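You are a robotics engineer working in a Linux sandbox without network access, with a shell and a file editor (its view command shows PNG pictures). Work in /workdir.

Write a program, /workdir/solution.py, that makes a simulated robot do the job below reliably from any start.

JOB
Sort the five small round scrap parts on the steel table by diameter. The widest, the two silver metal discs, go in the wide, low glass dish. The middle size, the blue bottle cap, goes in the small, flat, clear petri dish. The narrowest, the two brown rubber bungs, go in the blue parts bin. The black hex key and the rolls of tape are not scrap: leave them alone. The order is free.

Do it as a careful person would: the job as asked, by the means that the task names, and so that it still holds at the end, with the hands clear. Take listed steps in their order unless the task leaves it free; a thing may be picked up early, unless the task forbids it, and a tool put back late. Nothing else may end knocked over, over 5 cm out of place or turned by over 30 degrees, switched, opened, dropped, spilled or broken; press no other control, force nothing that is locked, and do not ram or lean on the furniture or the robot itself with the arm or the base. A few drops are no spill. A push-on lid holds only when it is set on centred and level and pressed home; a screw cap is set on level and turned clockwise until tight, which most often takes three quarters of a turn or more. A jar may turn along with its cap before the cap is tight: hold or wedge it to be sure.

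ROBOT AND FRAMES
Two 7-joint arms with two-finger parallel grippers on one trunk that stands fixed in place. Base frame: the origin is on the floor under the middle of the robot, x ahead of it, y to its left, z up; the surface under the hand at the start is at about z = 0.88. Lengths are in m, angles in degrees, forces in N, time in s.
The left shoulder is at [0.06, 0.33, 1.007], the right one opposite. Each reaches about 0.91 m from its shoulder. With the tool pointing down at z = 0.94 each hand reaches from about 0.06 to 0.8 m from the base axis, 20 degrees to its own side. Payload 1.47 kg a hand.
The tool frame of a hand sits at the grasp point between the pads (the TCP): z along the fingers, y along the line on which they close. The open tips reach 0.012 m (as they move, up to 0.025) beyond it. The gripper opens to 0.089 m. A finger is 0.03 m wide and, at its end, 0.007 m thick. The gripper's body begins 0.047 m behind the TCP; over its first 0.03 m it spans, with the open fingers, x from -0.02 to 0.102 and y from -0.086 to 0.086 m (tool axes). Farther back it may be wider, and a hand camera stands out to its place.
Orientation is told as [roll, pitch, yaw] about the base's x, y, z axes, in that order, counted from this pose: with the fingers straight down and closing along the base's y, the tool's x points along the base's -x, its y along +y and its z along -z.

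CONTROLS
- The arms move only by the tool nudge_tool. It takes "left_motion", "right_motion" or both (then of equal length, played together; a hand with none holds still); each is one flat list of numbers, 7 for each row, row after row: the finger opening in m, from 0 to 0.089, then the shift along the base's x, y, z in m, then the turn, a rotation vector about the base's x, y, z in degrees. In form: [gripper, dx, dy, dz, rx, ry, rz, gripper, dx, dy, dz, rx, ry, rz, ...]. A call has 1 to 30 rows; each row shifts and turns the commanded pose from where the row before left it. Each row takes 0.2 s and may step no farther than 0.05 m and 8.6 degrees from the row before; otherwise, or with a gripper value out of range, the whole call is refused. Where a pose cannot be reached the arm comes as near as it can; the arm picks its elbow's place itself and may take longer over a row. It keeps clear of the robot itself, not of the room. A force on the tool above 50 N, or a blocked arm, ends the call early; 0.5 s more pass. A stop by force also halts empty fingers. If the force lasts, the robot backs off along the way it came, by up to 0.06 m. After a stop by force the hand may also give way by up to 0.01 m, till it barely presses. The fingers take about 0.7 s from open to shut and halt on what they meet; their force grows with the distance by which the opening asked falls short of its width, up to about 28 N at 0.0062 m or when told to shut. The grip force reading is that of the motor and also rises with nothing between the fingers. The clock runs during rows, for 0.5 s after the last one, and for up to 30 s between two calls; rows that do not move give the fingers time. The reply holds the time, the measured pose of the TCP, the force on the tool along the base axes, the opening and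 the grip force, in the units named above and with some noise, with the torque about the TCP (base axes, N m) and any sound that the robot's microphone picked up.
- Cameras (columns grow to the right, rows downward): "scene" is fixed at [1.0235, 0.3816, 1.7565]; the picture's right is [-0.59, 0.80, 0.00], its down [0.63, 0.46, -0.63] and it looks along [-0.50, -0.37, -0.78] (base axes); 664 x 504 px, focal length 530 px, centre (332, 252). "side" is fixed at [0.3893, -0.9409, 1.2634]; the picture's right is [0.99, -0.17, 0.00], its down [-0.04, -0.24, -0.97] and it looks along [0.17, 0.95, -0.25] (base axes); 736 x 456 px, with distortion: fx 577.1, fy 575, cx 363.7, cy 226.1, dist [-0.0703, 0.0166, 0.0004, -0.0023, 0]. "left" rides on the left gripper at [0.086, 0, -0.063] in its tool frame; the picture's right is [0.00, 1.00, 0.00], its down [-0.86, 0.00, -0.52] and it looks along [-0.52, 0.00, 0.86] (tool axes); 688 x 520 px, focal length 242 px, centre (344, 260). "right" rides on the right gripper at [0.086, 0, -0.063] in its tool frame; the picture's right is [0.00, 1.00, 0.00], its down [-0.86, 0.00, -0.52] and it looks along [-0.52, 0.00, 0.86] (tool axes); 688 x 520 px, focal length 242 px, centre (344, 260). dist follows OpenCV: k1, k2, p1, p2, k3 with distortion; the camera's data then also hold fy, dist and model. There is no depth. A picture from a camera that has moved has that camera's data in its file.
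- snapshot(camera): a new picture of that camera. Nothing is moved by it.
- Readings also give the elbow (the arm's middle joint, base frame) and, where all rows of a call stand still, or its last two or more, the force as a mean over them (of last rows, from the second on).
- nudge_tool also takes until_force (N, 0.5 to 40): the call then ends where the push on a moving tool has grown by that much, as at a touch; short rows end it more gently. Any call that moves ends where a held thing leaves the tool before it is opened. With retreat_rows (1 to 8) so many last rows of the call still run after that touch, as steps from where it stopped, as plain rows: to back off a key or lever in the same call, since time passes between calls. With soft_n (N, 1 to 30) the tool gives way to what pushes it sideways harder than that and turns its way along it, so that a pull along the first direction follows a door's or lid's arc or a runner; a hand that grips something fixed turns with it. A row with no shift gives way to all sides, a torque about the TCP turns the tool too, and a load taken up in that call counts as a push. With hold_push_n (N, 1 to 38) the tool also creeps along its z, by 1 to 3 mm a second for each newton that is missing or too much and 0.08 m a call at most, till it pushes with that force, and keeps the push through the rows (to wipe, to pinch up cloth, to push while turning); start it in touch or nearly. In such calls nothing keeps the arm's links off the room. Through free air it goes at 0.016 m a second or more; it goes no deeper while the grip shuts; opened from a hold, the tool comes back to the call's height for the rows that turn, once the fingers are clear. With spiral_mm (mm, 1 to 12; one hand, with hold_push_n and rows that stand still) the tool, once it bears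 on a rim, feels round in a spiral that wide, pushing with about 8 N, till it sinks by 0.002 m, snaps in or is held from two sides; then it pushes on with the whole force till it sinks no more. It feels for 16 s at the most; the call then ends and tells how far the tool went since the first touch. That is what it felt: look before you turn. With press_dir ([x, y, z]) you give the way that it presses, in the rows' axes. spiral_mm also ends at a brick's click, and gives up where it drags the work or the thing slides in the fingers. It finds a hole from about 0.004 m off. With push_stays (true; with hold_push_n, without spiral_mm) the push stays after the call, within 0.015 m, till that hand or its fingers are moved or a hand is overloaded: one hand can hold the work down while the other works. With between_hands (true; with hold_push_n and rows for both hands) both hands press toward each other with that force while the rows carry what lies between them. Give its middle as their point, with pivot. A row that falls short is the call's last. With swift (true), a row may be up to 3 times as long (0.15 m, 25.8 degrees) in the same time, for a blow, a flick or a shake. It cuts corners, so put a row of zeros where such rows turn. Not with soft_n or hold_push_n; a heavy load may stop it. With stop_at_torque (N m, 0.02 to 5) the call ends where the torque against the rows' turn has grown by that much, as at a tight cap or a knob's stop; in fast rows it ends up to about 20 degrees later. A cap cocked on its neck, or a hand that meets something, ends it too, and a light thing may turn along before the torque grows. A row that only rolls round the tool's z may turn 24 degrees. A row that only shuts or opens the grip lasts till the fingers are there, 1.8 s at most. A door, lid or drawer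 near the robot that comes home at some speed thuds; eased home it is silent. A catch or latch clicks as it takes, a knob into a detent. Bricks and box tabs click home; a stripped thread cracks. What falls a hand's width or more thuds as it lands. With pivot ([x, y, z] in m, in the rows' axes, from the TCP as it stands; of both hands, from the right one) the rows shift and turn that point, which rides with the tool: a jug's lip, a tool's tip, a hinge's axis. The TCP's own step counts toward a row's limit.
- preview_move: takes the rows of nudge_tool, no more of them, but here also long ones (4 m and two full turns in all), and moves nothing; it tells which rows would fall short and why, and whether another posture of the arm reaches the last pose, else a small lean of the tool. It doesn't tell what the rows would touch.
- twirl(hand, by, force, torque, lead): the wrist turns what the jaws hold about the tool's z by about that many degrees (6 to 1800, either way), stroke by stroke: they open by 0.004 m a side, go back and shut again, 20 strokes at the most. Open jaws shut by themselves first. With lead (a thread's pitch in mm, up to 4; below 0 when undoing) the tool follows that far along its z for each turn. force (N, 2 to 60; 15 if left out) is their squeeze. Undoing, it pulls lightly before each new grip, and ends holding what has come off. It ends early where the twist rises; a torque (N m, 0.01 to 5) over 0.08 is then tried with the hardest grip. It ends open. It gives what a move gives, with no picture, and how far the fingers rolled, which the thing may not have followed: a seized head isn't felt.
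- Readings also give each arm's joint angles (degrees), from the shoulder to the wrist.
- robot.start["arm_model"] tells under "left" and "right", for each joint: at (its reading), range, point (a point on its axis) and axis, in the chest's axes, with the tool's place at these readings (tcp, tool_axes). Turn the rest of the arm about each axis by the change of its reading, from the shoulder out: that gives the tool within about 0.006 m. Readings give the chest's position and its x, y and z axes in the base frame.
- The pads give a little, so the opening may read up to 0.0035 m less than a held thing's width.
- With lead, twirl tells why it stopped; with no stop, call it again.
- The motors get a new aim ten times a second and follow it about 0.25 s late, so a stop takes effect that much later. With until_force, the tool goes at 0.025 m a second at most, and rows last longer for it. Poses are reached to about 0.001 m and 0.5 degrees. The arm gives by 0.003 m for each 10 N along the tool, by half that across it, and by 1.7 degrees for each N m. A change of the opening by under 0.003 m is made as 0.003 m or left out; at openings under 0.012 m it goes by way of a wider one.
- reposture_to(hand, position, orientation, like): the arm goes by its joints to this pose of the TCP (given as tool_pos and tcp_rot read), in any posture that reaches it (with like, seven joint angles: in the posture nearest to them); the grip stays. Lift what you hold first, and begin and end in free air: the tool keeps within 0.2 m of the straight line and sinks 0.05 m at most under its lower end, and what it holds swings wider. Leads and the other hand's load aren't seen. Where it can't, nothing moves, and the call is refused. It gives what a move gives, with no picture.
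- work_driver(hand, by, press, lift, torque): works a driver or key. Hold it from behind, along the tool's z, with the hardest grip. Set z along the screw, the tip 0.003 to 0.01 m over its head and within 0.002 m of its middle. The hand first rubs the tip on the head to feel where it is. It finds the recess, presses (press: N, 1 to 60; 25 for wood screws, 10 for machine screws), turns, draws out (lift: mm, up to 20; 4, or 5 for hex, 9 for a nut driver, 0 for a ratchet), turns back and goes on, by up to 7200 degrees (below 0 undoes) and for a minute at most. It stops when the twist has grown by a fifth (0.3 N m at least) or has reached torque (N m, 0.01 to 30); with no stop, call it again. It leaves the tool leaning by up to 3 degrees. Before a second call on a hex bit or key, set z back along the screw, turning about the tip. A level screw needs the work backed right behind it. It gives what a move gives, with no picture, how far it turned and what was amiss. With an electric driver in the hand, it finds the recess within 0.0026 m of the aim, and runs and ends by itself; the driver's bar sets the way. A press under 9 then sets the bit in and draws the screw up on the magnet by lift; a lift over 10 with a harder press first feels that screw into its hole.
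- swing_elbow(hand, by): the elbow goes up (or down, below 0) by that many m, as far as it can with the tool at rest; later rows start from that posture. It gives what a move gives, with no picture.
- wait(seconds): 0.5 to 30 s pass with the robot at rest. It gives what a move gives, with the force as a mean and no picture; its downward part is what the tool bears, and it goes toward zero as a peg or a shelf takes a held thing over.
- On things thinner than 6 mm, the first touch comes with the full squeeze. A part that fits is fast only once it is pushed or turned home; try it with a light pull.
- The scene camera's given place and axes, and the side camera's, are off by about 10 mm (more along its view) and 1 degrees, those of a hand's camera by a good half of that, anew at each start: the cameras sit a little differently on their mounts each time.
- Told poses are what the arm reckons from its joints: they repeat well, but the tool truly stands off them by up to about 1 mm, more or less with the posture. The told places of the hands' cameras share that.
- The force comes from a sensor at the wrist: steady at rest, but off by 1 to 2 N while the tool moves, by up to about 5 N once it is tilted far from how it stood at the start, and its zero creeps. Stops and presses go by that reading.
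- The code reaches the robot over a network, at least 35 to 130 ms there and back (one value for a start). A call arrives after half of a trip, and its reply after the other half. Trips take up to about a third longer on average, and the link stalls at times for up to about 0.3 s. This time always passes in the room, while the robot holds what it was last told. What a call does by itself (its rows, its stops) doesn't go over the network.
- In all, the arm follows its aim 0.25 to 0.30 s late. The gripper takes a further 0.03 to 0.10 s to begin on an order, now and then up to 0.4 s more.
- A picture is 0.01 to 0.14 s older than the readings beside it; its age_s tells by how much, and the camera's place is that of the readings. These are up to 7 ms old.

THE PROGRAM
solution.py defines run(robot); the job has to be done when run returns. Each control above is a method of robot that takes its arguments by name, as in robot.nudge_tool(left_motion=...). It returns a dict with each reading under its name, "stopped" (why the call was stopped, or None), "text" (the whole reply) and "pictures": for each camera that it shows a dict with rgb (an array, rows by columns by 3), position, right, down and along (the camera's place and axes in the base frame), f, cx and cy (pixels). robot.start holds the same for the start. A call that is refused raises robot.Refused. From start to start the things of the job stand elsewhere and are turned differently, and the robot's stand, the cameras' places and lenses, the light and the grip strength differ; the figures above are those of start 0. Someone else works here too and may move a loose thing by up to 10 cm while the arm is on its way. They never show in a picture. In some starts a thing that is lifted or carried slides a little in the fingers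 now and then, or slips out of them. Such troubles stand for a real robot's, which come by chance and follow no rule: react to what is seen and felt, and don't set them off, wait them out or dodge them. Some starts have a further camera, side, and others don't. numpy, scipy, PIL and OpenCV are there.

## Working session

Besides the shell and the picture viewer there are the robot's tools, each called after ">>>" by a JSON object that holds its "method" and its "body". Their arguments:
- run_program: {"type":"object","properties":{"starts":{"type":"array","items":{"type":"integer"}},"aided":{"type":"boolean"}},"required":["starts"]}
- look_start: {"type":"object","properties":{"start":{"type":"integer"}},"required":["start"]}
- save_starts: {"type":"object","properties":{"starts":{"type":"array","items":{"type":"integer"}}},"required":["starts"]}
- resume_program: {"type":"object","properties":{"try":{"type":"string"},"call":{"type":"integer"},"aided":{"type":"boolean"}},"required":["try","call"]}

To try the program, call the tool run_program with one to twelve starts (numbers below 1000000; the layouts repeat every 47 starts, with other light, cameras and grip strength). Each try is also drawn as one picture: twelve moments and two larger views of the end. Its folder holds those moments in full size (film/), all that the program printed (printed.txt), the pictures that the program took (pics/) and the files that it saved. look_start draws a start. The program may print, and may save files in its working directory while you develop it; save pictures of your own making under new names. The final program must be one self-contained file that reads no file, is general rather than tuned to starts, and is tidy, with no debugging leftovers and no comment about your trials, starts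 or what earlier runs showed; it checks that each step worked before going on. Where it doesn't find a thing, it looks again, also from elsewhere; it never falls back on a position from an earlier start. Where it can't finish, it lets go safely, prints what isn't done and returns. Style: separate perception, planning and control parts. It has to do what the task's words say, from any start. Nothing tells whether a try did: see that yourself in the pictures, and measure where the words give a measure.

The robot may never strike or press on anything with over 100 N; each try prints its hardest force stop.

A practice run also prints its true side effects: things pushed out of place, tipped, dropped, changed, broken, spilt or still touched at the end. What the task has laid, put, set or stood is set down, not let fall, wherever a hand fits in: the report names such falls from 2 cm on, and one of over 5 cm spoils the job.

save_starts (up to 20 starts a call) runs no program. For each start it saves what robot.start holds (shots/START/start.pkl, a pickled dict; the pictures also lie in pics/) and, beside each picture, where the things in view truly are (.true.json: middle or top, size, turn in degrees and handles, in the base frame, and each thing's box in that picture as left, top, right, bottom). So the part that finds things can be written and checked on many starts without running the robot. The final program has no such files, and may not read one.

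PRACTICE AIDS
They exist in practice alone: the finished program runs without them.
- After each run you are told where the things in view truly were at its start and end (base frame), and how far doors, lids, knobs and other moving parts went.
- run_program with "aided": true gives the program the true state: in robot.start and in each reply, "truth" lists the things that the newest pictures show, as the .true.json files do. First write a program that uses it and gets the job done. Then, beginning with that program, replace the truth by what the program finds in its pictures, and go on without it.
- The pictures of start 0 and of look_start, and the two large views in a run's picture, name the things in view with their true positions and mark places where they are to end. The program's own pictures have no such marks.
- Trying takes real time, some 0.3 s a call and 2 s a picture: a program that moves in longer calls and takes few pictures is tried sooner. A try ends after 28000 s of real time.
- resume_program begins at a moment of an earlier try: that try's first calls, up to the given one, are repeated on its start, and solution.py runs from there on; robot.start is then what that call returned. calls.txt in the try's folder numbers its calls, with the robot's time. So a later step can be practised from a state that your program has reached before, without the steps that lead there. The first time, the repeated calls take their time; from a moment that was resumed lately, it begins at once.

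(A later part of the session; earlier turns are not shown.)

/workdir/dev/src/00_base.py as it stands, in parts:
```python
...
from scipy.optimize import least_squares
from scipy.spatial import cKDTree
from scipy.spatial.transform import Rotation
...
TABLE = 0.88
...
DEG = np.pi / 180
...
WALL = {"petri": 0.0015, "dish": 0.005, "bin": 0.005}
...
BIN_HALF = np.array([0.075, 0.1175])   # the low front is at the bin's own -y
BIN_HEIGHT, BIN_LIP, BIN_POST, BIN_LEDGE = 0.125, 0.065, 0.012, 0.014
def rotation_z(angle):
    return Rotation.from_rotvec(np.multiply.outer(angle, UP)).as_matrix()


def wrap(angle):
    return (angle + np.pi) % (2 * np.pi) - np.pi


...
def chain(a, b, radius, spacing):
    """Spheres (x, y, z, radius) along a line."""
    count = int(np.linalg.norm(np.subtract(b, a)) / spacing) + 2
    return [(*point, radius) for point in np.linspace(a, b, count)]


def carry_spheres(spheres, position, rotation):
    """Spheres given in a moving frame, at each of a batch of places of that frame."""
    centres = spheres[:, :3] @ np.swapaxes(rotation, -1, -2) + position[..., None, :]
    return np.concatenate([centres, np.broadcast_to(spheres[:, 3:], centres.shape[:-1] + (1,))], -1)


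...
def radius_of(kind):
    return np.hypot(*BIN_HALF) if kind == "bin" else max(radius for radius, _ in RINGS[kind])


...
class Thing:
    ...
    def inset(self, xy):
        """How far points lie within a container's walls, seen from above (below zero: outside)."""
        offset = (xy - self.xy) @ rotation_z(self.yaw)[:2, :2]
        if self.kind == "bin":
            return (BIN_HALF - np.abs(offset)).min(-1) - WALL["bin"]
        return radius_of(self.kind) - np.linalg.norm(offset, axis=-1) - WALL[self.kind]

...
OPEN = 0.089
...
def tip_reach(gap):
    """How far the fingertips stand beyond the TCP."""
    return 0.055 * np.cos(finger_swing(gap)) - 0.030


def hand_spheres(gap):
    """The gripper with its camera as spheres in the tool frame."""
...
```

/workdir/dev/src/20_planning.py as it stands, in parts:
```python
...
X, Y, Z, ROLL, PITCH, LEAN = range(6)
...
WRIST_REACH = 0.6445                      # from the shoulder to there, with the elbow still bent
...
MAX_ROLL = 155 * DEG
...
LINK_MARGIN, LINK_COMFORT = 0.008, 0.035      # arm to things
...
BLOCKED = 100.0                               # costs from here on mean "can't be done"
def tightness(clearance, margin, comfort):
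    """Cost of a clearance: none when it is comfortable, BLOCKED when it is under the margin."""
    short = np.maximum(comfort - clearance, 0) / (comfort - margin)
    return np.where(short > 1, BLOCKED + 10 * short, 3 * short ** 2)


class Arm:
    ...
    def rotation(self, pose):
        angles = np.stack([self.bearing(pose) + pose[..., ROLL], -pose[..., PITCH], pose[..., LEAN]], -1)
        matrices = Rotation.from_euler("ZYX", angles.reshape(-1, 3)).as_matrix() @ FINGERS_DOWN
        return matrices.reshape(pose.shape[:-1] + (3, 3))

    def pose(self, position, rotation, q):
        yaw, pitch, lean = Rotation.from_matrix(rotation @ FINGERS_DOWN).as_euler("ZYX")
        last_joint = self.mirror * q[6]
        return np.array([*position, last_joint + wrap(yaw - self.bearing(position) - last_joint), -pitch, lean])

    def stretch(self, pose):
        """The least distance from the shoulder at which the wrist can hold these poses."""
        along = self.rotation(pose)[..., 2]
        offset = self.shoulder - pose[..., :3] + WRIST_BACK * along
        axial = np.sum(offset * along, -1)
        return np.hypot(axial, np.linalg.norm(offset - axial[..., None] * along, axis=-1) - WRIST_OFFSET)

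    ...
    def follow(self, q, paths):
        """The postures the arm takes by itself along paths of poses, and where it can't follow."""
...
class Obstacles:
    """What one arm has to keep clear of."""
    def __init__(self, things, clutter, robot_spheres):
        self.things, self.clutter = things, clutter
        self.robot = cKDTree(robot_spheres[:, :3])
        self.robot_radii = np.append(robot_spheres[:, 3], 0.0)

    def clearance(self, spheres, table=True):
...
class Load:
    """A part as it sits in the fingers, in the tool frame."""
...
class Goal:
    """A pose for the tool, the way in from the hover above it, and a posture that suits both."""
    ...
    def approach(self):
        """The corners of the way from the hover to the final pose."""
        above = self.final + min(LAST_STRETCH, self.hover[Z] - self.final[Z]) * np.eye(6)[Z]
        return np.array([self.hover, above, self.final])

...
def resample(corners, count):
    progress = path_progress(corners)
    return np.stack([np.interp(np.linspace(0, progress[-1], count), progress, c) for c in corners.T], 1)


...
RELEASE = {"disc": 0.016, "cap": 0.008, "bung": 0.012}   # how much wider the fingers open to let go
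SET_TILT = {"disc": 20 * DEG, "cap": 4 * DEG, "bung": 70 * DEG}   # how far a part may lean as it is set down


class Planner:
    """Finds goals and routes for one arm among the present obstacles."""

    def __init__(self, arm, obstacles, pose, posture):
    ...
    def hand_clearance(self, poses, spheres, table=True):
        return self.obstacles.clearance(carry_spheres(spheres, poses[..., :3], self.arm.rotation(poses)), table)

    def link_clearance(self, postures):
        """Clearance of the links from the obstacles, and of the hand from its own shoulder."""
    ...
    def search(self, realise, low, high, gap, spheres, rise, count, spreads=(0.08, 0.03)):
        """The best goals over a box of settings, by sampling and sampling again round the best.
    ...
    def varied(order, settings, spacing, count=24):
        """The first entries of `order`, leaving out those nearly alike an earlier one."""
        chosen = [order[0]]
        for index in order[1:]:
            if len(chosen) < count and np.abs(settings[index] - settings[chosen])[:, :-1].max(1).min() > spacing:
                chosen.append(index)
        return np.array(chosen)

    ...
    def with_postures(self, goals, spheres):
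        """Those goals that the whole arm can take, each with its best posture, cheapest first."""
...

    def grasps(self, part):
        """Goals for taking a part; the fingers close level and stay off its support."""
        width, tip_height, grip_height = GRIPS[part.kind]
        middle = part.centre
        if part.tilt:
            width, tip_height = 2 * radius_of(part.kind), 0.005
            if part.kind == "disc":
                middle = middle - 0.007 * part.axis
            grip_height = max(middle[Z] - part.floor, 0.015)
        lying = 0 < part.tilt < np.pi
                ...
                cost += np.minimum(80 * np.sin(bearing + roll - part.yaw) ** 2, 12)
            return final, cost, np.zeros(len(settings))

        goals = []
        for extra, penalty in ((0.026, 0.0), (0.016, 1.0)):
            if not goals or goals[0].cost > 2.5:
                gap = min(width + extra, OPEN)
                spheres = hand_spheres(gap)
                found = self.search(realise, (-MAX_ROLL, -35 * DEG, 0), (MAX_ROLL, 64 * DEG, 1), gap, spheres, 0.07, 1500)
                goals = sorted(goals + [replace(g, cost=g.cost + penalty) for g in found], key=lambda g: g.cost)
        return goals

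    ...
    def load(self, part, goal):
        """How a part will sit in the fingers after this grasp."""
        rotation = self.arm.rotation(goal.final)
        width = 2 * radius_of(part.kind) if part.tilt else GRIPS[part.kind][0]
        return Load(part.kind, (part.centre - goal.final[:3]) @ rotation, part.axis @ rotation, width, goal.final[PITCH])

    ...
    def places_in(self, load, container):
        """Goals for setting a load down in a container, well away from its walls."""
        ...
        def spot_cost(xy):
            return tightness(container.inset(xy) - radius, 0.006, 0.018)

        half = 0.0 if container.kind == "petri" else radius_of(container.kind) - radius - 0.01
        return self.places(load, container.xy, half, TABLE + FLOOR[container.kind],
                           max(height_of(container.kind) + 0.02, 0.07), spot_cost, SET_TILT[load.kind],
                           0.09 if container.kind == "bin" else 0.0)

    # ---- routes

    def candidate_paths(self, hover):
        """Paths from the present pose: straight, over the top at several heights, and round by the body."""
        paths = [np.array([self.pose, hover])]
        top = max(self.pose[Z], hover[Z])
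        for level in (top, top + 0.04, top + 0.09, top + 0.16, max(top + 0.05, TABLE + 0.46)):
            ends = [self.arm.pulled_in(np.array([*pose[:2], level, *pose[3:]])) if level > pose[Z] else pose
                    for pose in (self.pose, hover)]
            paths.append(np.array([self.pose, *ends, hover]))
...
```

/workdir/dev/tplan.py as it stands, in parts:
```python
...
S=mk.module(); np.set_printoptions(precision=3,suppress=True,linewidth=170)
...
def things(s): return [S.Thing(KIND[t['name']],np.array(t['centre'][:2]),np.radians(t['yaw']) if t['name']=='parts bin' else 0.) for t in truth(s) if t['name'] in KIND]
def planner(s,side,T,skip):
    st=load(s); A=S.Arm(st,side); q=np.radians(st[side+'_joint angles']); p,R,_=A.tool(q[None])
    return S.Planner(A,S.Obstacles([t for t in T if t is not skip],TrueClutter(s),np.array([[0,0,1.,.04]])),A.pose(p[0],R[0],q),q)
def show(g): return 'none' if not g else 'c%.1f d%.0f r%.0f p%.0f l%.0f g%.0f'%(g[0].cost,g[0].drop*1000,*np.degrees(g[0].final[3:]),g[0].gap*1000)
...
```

View /workdir/view/a.png

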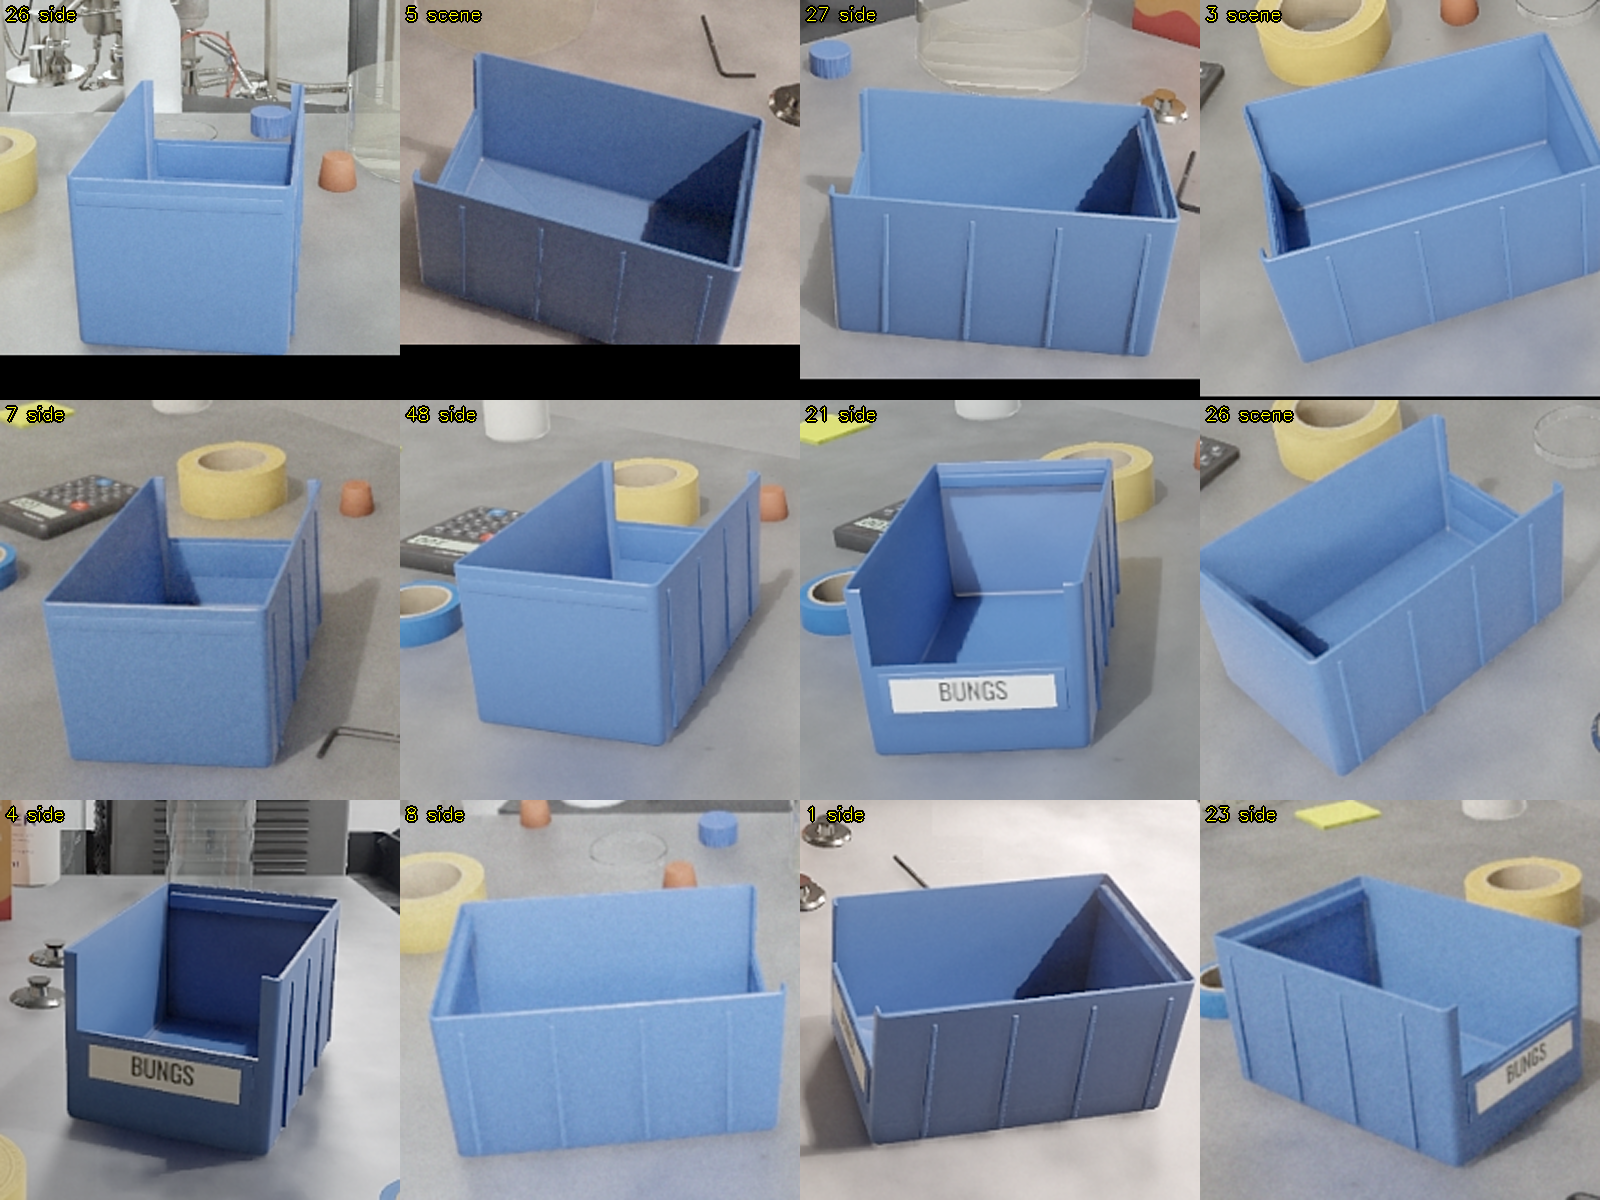

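```bash
cd /workdir/dev; python - <<'E'
p='src/20_planning.py'; s=open(p).read()

s=s.replace('''    def grasps(self, part):
        """Goals for taking a part; the fingers close level and stay off its support."""''','''    def grasps(self, part, pitches=PITCHES):
        """Goals for taking a part; the fingers close level and stay off its support."""''')
s=s.replace('''                found = self.search(realise, (-MAX_ROLL, -35 * DEG, 0), (MAX_ROLL, 64 * DEG, 1), gap, spheres, 0.07, 1500)
''','''                low, high = (-MAX_ROLL, pitches[0], 0), (MAX_ROLL, pitches[1], 1)
                found = self.search(realise, low, high, gap, spheres, 0.07, 1500)
''')
s=s.replace('''how far a part may lean as it is set down
''','''how far a part may lean as it is set down
PITCHES = (-35 * DEG, 64 * DEG)
# Where the bin can be held: a wall's middle, its direction, and the usable length to either side.
BIN_HOLDS = np.array([(0.073, 0, np.pi / 2, 0.088), (-0.073, 0, np.pi / 2, 0.088), (0, 0.113, 0, 0.042)])
BIN_HOLD_GAP = 0.040
''')
s=s.replace('''    # ---- routes
''','''    def spots(self, load, area, spot_cost):
        """Goals for setting a load down on free table among the points of `area`."""
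        hull = Delaunay(area, qhull_options="QJ")

        def total_cost(xy):
            probes = np.column_stack([xy, np.full(len(xy), TABLE + 0.005), np.full(len(xy), radius_of(load.kind))])
            covered = [thing.inset(xy) > -0.01 for thing in self.obstacles.things if thing.kind in WALL]
            return (tightness(self.obstacles.clearance(probes[:, None], table=False), 0.015, 0.07) + spot_cost(xy)
                    + BLOCKED * np.any([hull.find_simplex(xy) < 0, *covered], axis=0))

        low, high = area.min(0), area.max(0)
        return self.places(load, (low + high) / 2, (high - low) / 2, TABLE, 0.07, total_cost,
                           min(SET_TILT[load.kind], 6 * DEG))

    def standing_goals(self, poses, costs, spheres):
        """Goals for staying at one of these poses in free air."""
        costs = costs + tightness(self.hand_clearance(poses, spheres), 0.03, 0.06)
        costs += tightness(WRIST_REACH - self.arm.stretch(poses), 0, 0.03)
        goals = [Goal(poses[i], poses[i], OPEN, costs[i]) for i in np.argsort(costs)[:12] if costs[i] < BLOCKED]
        return self.with_postures(goals, spheres)

    def rests(self, toward, spheres):
        """Goals for waiting high up, on the arm's own side, with the camera on the table."""
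        bearing = self.arm.mirror * np.clip(self.arm.mirror * self.arm.bearing(toward), -5 * DEG, 100 * DEG)
        options = np.array(list(itertools.product((0.34, 0.28), (0, -0.35, 0.35), (0.47, 0.54))))
        reach, turn, height = options.T
        poses = np.column_stack([self.arm.shoulder[X] + reach * np.cos(bearing + turn),
                                 self.arm.shoulder[Y] + reach * np.sin(bearing + turn), TABLE + height,
                                 np.tile([0, 58 * DEG, 0], (len(options), 1))])
        poses[:, ROLL] = np.clip(wrap(self.arm.bearing(toward) - bearing - turn), -0.7, 0.7)
        return self.standing_goals(poses, np.abs(options - options[0]) @ [5, 2, 5], spheres)

    def views(self, xy, spheres):
        """Goals for looking closely at a place on the table, as steeply as the arm can."""
        options = itertools.product((0.17, 0.24, 0.32), np.radians([0, -60, 60, -130, 130]), np.radians([10, 30, 50]))
        distance, roll, pitch = np.array(list(options)).T
        poses = np.column_stack([np.tile([*xy, TABLE], (len(roll), 1)), roll, pitch, np.zeros(len(roll))])
        bearing = self.arm.bearing(poses)
        poses[:, :3] -= distance[:, None] * self.arm.rotation(poses)[..., 2]
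        poses[:, ROLL] += wrap(bearing - self.arm.bearing(poses))
        return self.standing_goals(poses, 4 * distance + 2 * pitch + 0.2 * np.abs(roll - self.pose[ROLL]), spheres)

    # ---- sliding the bin, where it stands too far off for a hand to get down into it

    def slide_cost(self, box, xy, yaw):
        """Cost of the things in the way of sliding the bin to each of these places."""
        corners = np.array([(-1, -1), (1, -1), (1, 1), (-1, 1), (-1, -1)]) * BIN_HALF
        outline = np.array([sphere for a, b in zip(corners, corners[1:])
                            for sphere in chain((*a, 0.004), (*b, 0.004), 0.0, 0.02)[1:]])
        shares = np.linspace(0, 1, 9)
        places = box.xy + (xy - box.xy)[:, None] * shares[:, None]
        places = np.concatenate([places, np.full((*places.shape[:2], 1), TABLE)], -1)
        turns = rotation_z((box.yaw + np.outer(wrap(yaw - box.yaw), shares)).ravel()).reshape(len(xy), -1, 3, 3)
        others = self.obstacles.without(box)
        clearance = others.clearance(carry_spheres(outline, places, turns)[..., None, :], table=False)
        clearance[clearance >= clearance[:, :1] - 0.001] = 1.0
        return tightness(clearance.min((1, 2)), 0.010, 0.035)

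    def bin_places(self, box, shoulders):
        """Free places for the bin from which an arm can get down into it, the nearest and best first."""
        settings = self.random.uniform((-0.17, -0.17, -50 * DEG), (0.17, 0.17, 50 * DEG), (30000, 3))
        xy, yaw = box.xy + settings[:, :2], box.yaw + settings[:, 2]
        offset = xy[:, None] - shoulders[:, :2]
        crosswise = np.cos(np.arctan2(offset[..., Y], offset[..., X]) - yaw[:, None]) ** 2
        too_far = (np.linalg.norm(offset, axis=-1) + 0.1 * crosswise).min(1) - 0.81
        cost = 70 * np.maximum(too_far, 0) + 10 * np.linalg.norm(settings[:, :2], axis=1) + np.abs(settings[:, 2])
        keep = np.concatenate([np.argsort(cost)[:1000], np.argsort(cost)[1000:9000:8]])
        cost = cost[keep] + self.slide_cost(box, xy[keep], yaw[keep])
        order = self.varied(np.argsort(cost), np.column_stack([settings[keep] * [1, 1, 0.12], cost]), 0.03, 6)
        return [replace(box, xy=xy[keep[i]], yaw=yaw[keep[i]]) for i in order if cost[i] < BLOCKED]

    def slid(self, poses, box, target, share=1.0):
        """Where poses that ride with the bin are after a share of its slide to the target."""
        turn = share * wrap(target.yaw - box.yaw)
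        moved = poses.copy()
        moved[..., :2] = box.xy + share * (target.xy - box.xy) + (poses[..., :2] - box.xy) @ rotation_z(turn)[:2, :2].T
        moved[..., ROLL] += turn + wrap(self.arm.bearing(poses) - self.arm.bearing(moved))
        return moved

    def slide_path(self, goal, box, target):
        return np.array([self.slid(goal.final, box, target, share) for share in np.linspace(0, 1, 7)])

    def bin_holds(self, box, target):
        """Goals for pinching the bin's rim so that it can be slid to the target and let go there."""
        spheres = hand_spheres(BIN_HOLD_GAP)

        def realise(settings):
            choice, along, pitch = settings[:, :3].T
            choice = np.minimum(choice.astype(int), 2 * len(BIN_HOLDS) - 1)
            x, y, direction, half = BIN_HOLDS[choice // 2].T
            local = np.stack([x + along * half * np.cos(direction), y + along * half * np.sin(direction)], 1)
            direction = direction + box.yaw + np.pi * (choice % 2)
            final = np.zeros((len(settings), 6))
            final[:, :2] = box.xy + local @ rotation_z(box.yaw)[:2, :2].T
            final[:, Z], final[:, PITCH] = TABLE + BIN_HEIGHT - 0.022, pitch
            final[:, ROLL] = wrap(direction - self.arm.bearing(final))
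            final[:, :3] -= tip_reach(0.005) * self.arm.rotation(final)[..., 2]
            final[:, ROLL] = wrap(direction - self.arm.bearing(final))
            end = self.slid(final, box, target)
            cost = pitch ** 2 + 0.5 * along ** 2 + 0.5 * (choice >= 4)
            cost += tightness(WRIST_REACH - self.arm.stretch(end), 0.005, 0.03)
            cost += BLOCKED * (np.maximum(np.abs(final[:, ROLL]), np.abs(end[:, ROLL])) > MAX_ROLL)
            return final, cost, np.zeros(len(settings))

        goals = self.search(realise, (0, -1, -50 * DEG, 0), (2 * len(BIN_HOLDS), 1, 70 * DEG, 1),
                            BIN_HOLD_GAP, spheres, 0.05, 3000)
        if not goals:
            return []
        paths = np.array([resample(np.vstack([goal.approach(), self.slide_path(goal, box, target),
                                              self.slid(goal.approach()[::-1], box, target)]), 30) for goal in goals])
        postures, failed = self.arm.follow(np.array([goal.posture for goal in goals]), paths)
        others = Planner(self.arm, self.obstacles.without(box), self.pose, self.posture)
        clear = np.minimum(others.link_clearance(postures), others.hand_clearance(paths, spheres)).min(1) > LINK_MARGIN
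        return [goal for goal, fits in zip(goals, clear & ~failed.any(1)) if fits]

    # ---- routes
''')
s=s.replace('''        self.things, self.clutter = things, clutter
        self.robot = cKDTree(robot_spheres[:, :3])
        self.robot_radii = np.append(robot_spheres[:, 3], 0.0)
''','''        self.things, self.clutter, self.robot_spheres = things, clutter, robot_spheres
        self.robot = cKDTree(robot_spheres[:, :3])
        self.robot_radii = np.append(robot_spheres[:, 3], 0.0)

    def without(self, *things):
        return Obstacles([thing for thing in self.things if thing not in things], self.clutter, self.robot_spheres)
''')
open(p,'w').write(s)
p='src/00_base.py'; s=open(p).read()
s=s.replace("from scipy.spatial import cKDTree","from scipy.spatial import Delaunay, cKDTree")
open(p,'w').write(s)
E
cat > tbin3.py <<'E'
from tplan import *
L=S.Load('bung',np.array([0,0,S.tip_reach(.033)+.011-.0155]),np.array([0,0,-1.]),.033,0.)
for s in map(int,sys.argv[1:]):
    T=[t for t in things(s) if t.kind not in('disc','cap')]; b=[t for t in T if t.kind=='bin'][0]; t0=time.time()
    PP=[planner(s,side,T,None) for side in S.SIDES]
    for tg in PP[0].bin_places(b,np.array([P.arm.shoulder for P in PP]))[:2]:
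        T2=[t if t is not b else tg for t in T]; out=[]
        for side,P in zip(S.SIDES,PP):
            Q=planner(s,side,T2,None)
            out.append(side[0]+' hold '+show(P.bin_holds(b,tg))+' back '+show(Q.bin_holds(tg,b))[:5]+(' put '+show(Q.places_in(L,tg)) if np.linalg.norm(tg.xy-P.arm.shoulder[:2])<.84 else ''))
        print(s,(tg.xy-b.xy).round(2),'%.0f'%np.degrees(tg.yaw-b.yaw),' | '.join(out),'t%.1f'%(time.time()-t0),flush=True)
E
(python tbin3.py 0 4 6 7 8 11 12 > /tmp/a.txt 2>&1 & sleep 2; python tbin3.py 14 17 19 21 22 23 32 > /tmp/b.txt 2>&1; wait); cat /tmp/a.txt /tmp/b.txt
```

```text
0 [-0.05  0.02] -1 l hold c0.5 d0 r-32 p25 l0 g40 back c0.5  put c1.3 d0 r27 p27 l-17 g45 | r hold none back none put c15.5 d45 r8 p32 l-6 g45 t9.4
0 [-0.03 -0.  ] 14 l hold c0.5 d0 r-32 p26 l0 g40 back c0.5  put c1.8 d0 r-97 p7 l32 g45 | r hold none back none put c15.1 d37 r-155 p-34 l25 g45 t18.5
4 [-0.07 -0.03] -18 l hold none back none put c10.0 d17 r155 p-22 l-6 g45 | r hold c0.9 d0 r56 p44 l0 g40 back c1.1  put c0.9 d0 r-43 p13 l21 g45 t10.5
4 [-0.11 -0.03] -1 l hold none back none put c2.2 d0 r19 p18 l-16 g45 | r hold c0.9 d0 r56 p43 l0 g40 back c1.1  put c0.8 d0 r-30 p12 l20 g45 t20.0
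6 [-0.15  0.14] -0 l hold none back none put c1.1 d0 r-13 p18 l7 g45 | r hold c0.8 d0 r30 p36 l0 g40 back c0.8  put c5.1 d2 r-40 p33 l17 g45 t11.2
6 [-0.12  0.07] -6 l hold none back none put c6.4 d9 r154 p-15 l-15 g45 | r hold c0.8 d0 r30 p37 l0 g40 back c0.8  put c3.1 d0 r-42 p33 l22 g45 t21.6
7 [-0.07 -0.02] -7 l hold none back none put c8.2 d11 r154 p-19 l-18 g45 | r hold c0.7 d0 r29 p33 l0 g40 back c0.7  put c1.1 d0 r109 p6 l-27 g45 t10.7
7 [-0.07 -0.06] -4 l hold none back none put c12.0 d25 r155 p-25 l-16 g45 | r hold c0.7 d0 r29 p34 l0 g40 back c0.7  put c1.0 d0 r-41 p15 l21 g45 t20.4
8 [-0.1   0.02] 13 l hold c1.2 d0 r-47 p43 l0 g40 back none put c1.2 d0 r39 p15 l-27 g45 | r hold none back none put c13.1 d38 r6 p26 l-2 g45 t9.4
8 [-0.07  0.02] 27 l hold c1.2 d0 r-47 p43 l0 g40 back none put c1.1 d0 r56 p15 l-27 g45 | r hold none back none put c11.1 d22 r-155 p-28 l6 g45 t19.4
11 [-0.06  0.02] 2 l hold c0.7 d0 r-20 p34 l0 g40 back c0.8  put c2.7 d0 r-67 p28 l21 g45 | r hold c1.2 d0 r109 p-48 l0 g40 back none put c2.3 d0 r-21 p31 l-3 g45 t10.4
11 [-0.06  0.06] -1 l hold c0.7 d0 r-20 p33 l0 g40 back c0.8  put c4.3 d4 r57 p12 l-32 g45 | r hold c1.3 d0 r109 p-49 l0 g40 back none put c2.8 d0 r-11 p32 l-18 g45 t20.7
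12 [-0.09  0.08] -11 l hold none back none put c10.4 d20 r155 p-27 l-12 g45 | r hold c0.6 d0 r38 p33 l0 g40 back c0.7  put c1.3 d0 r-54 p16 l27 g45 t8.5
12 [-0.11  0.07] 3 l hold none back none put c11.3 d21 r-2 p21 l-2 g45 | r hold c0.6 d0 r38 p33 l0 g40 back c0.7  put c1.0 d0 r-44 p12 l20 g45 t14.1
14 [-0.13 -0.  ] -0 l hold c3.2 d0 r-51 p50 l0 g40 back none put c5.2 d6 r-134 p-3 l28 g45 | r hold none back none put c0.7 d0 r-2 p13 l9 g45 t9.0
14 [-0.11 -0.02] -16 l hold c3.2 d0 r-51 p51 l0 g40 back none put c8.5 d13 r-154 p-26 l16 g45 | r hold none back none put c0.6 d0 r-9 p14 l10 g45 t18.0
17 [-0.09 -0.  ] 18 l hold c0.9 d0 r-33 p35 l0 g40 back c0.9  put c1.2 d0 r65 p14 l-32 g45 | r hold none back none put c2.1 d0 r-15 p29 l-12 g45 t10.8
17 [-0.08  0.03] 23 l hold c0.9 d0 r-33 p35 l0 g40 back c0.9  put c1.1 d0 r72 p10 l-30 g45 | r hold none back none put c7.4 d7 r-155 p-24 l8 g45 t20.5
19 [-0.06  0.01] -1 l hold c2.3 d0 r-47 p48 l0 g40 back c3.7  | r hold none back none put c1.1 d0 r-4 p16 l-2 g45 t7.7
19 [-0.04 -0.01] -15 l hold none back none | r hold none back none put c0.8 d0 r-6 p14 l20 g45 t13.6
21 [-0.1  -0.01] -2 l hold none back none put c15.0 d39 r-6 p31 l1 g45 | r hold c0.7 d0 r32 p35 l0 g40 back c0.8  put c1.3 d0 r106 p4 l-25 g45 t9.9
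21 [-0.09 -0.04] 0 l hold none back none | r hold c0.7 d0 r32 p36 l0 g40 back c0.8  put c1.4 d0 r116 p9 l-28 g45 t17.2
22 [-0.09  0.03] 0 l hold c0.9 d0 r21 p37 l0 g40 back c0.9  put c0.9 d0 r-54 p13 l26 g45 | r hold c3.5 d0 r-14 p63 l0 g40 back c3.7  t8.3
22 [-0.09  0.  ] -6 l hold c0.9 d0 r21 p36 l0 g40 back c0.9  put c0.9 d0 r-62 p10 l26 g45 | r hold c3.5 d0 r-14 p63 l0 g40 back c3.7  t15.6
23 [-0.1   0.03] 4 l hold c0.9 d0 r-27 p39 l0 g40 back none put c4.9 d5 r26 p25 l-27 g45 | r hold none back none put c6.8 d6 r-155 p-18 l8 g45 t9.7
23 [-0.09  0.06] 5 l hold c0.9 d0 r-27 p39 l0 g40 back none put c1.6 d0 r30 p23 l-4 g45 | r hold none back none put c9.5 d18 r-155 p-23 l13 g45 t19.1
32 [-0.09  0.06] 17 l hold c1.8 d0 r-49 p47 l0 g40 back none put c6.2 d10 r23 p20 l-26 g45 | r hold none back none put c10.8 d24 r-155 p-24 l12 g45 t10.8
32 [-0.07  0.03] 35 l hold c1.8 d0 r-49 p47 l0 g40 back none put c2.6 d0 r-62 p28 l26 g45 | r hold none back none put c8.1 d15 r-148 p-15 l26 g45 t20.8
```

```bash
cd /workdir/dev; cat > t2.py <<'E'
from tplan import *
s=14
T=[t for t in things(s) if t.kind not in('disc','cap')]; b=[t for t in T if t.kind=='bin'][0]
P=planner(s,'right',T,None); A=P.arm; print(b.xy,np.degrees(b.yaw),A.shoulder)
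sp=S.hand_spheres(.04)
for along in(-1,0,1):
  for pitch in (40,50,60,70):
    x,y,d,h=S.BIN_HOLDS[2]; f=np.zeros((1,6)); f[:,:2]=b.xy+np.array([x+along*h,y])@S.rotation_z(b.yaw)[:2,:2].T; f[:,2]=.983; f[:,4]=np.radians(pitch)
    d=d+b.yaw
    if abs(S.wrap(d-A.bearing(f))[0])>1.6: d+=np.pi
    f[:,3]=S.wrap(d-A.bearing(f)); f[:,:3]-=S.tip_reach(.005)*A.rotation(f)[...,2]
    print(along,pitch,np.linalg.norm(f[0,:2]-A.shoulder[:2]).round(3),np.degrees(f[0,3]).round(),A.stretch(f),P.hand_clearance(f,sp))
E
python t2.py
```

```text
[ 0.858 -0.078] 12.000000000000002 [ 0.06  -0.33   1.007]
-1 40 0.799 -14.0 [0.602] [-0.009]
-1 50 0.796 -14.0 [0.57] [-0.006]
-1 60 0.794 -14.0 [0.548] [-0.008]
-1 70 0.792 -14.0 [0.536] [-0.007]
0 40 0.84 -13.0 [0.641] [0.001]
0 50 0.837 -13.0 [0.61] [0.001]
0 60 0.834 -13.0 [0.588] [-0.003]
0 70 0.833 -13.0 [0.576] [-0.007]
1 40 0.881 -12.0 [0.681] [0.001]
1 50 0.878 -12.0 [0.65] [0.001]
1 60 0.875 -12.0 [0.628] [-0.005]
1 70 0.873 -12.0 [0.617] [-0.013]
```

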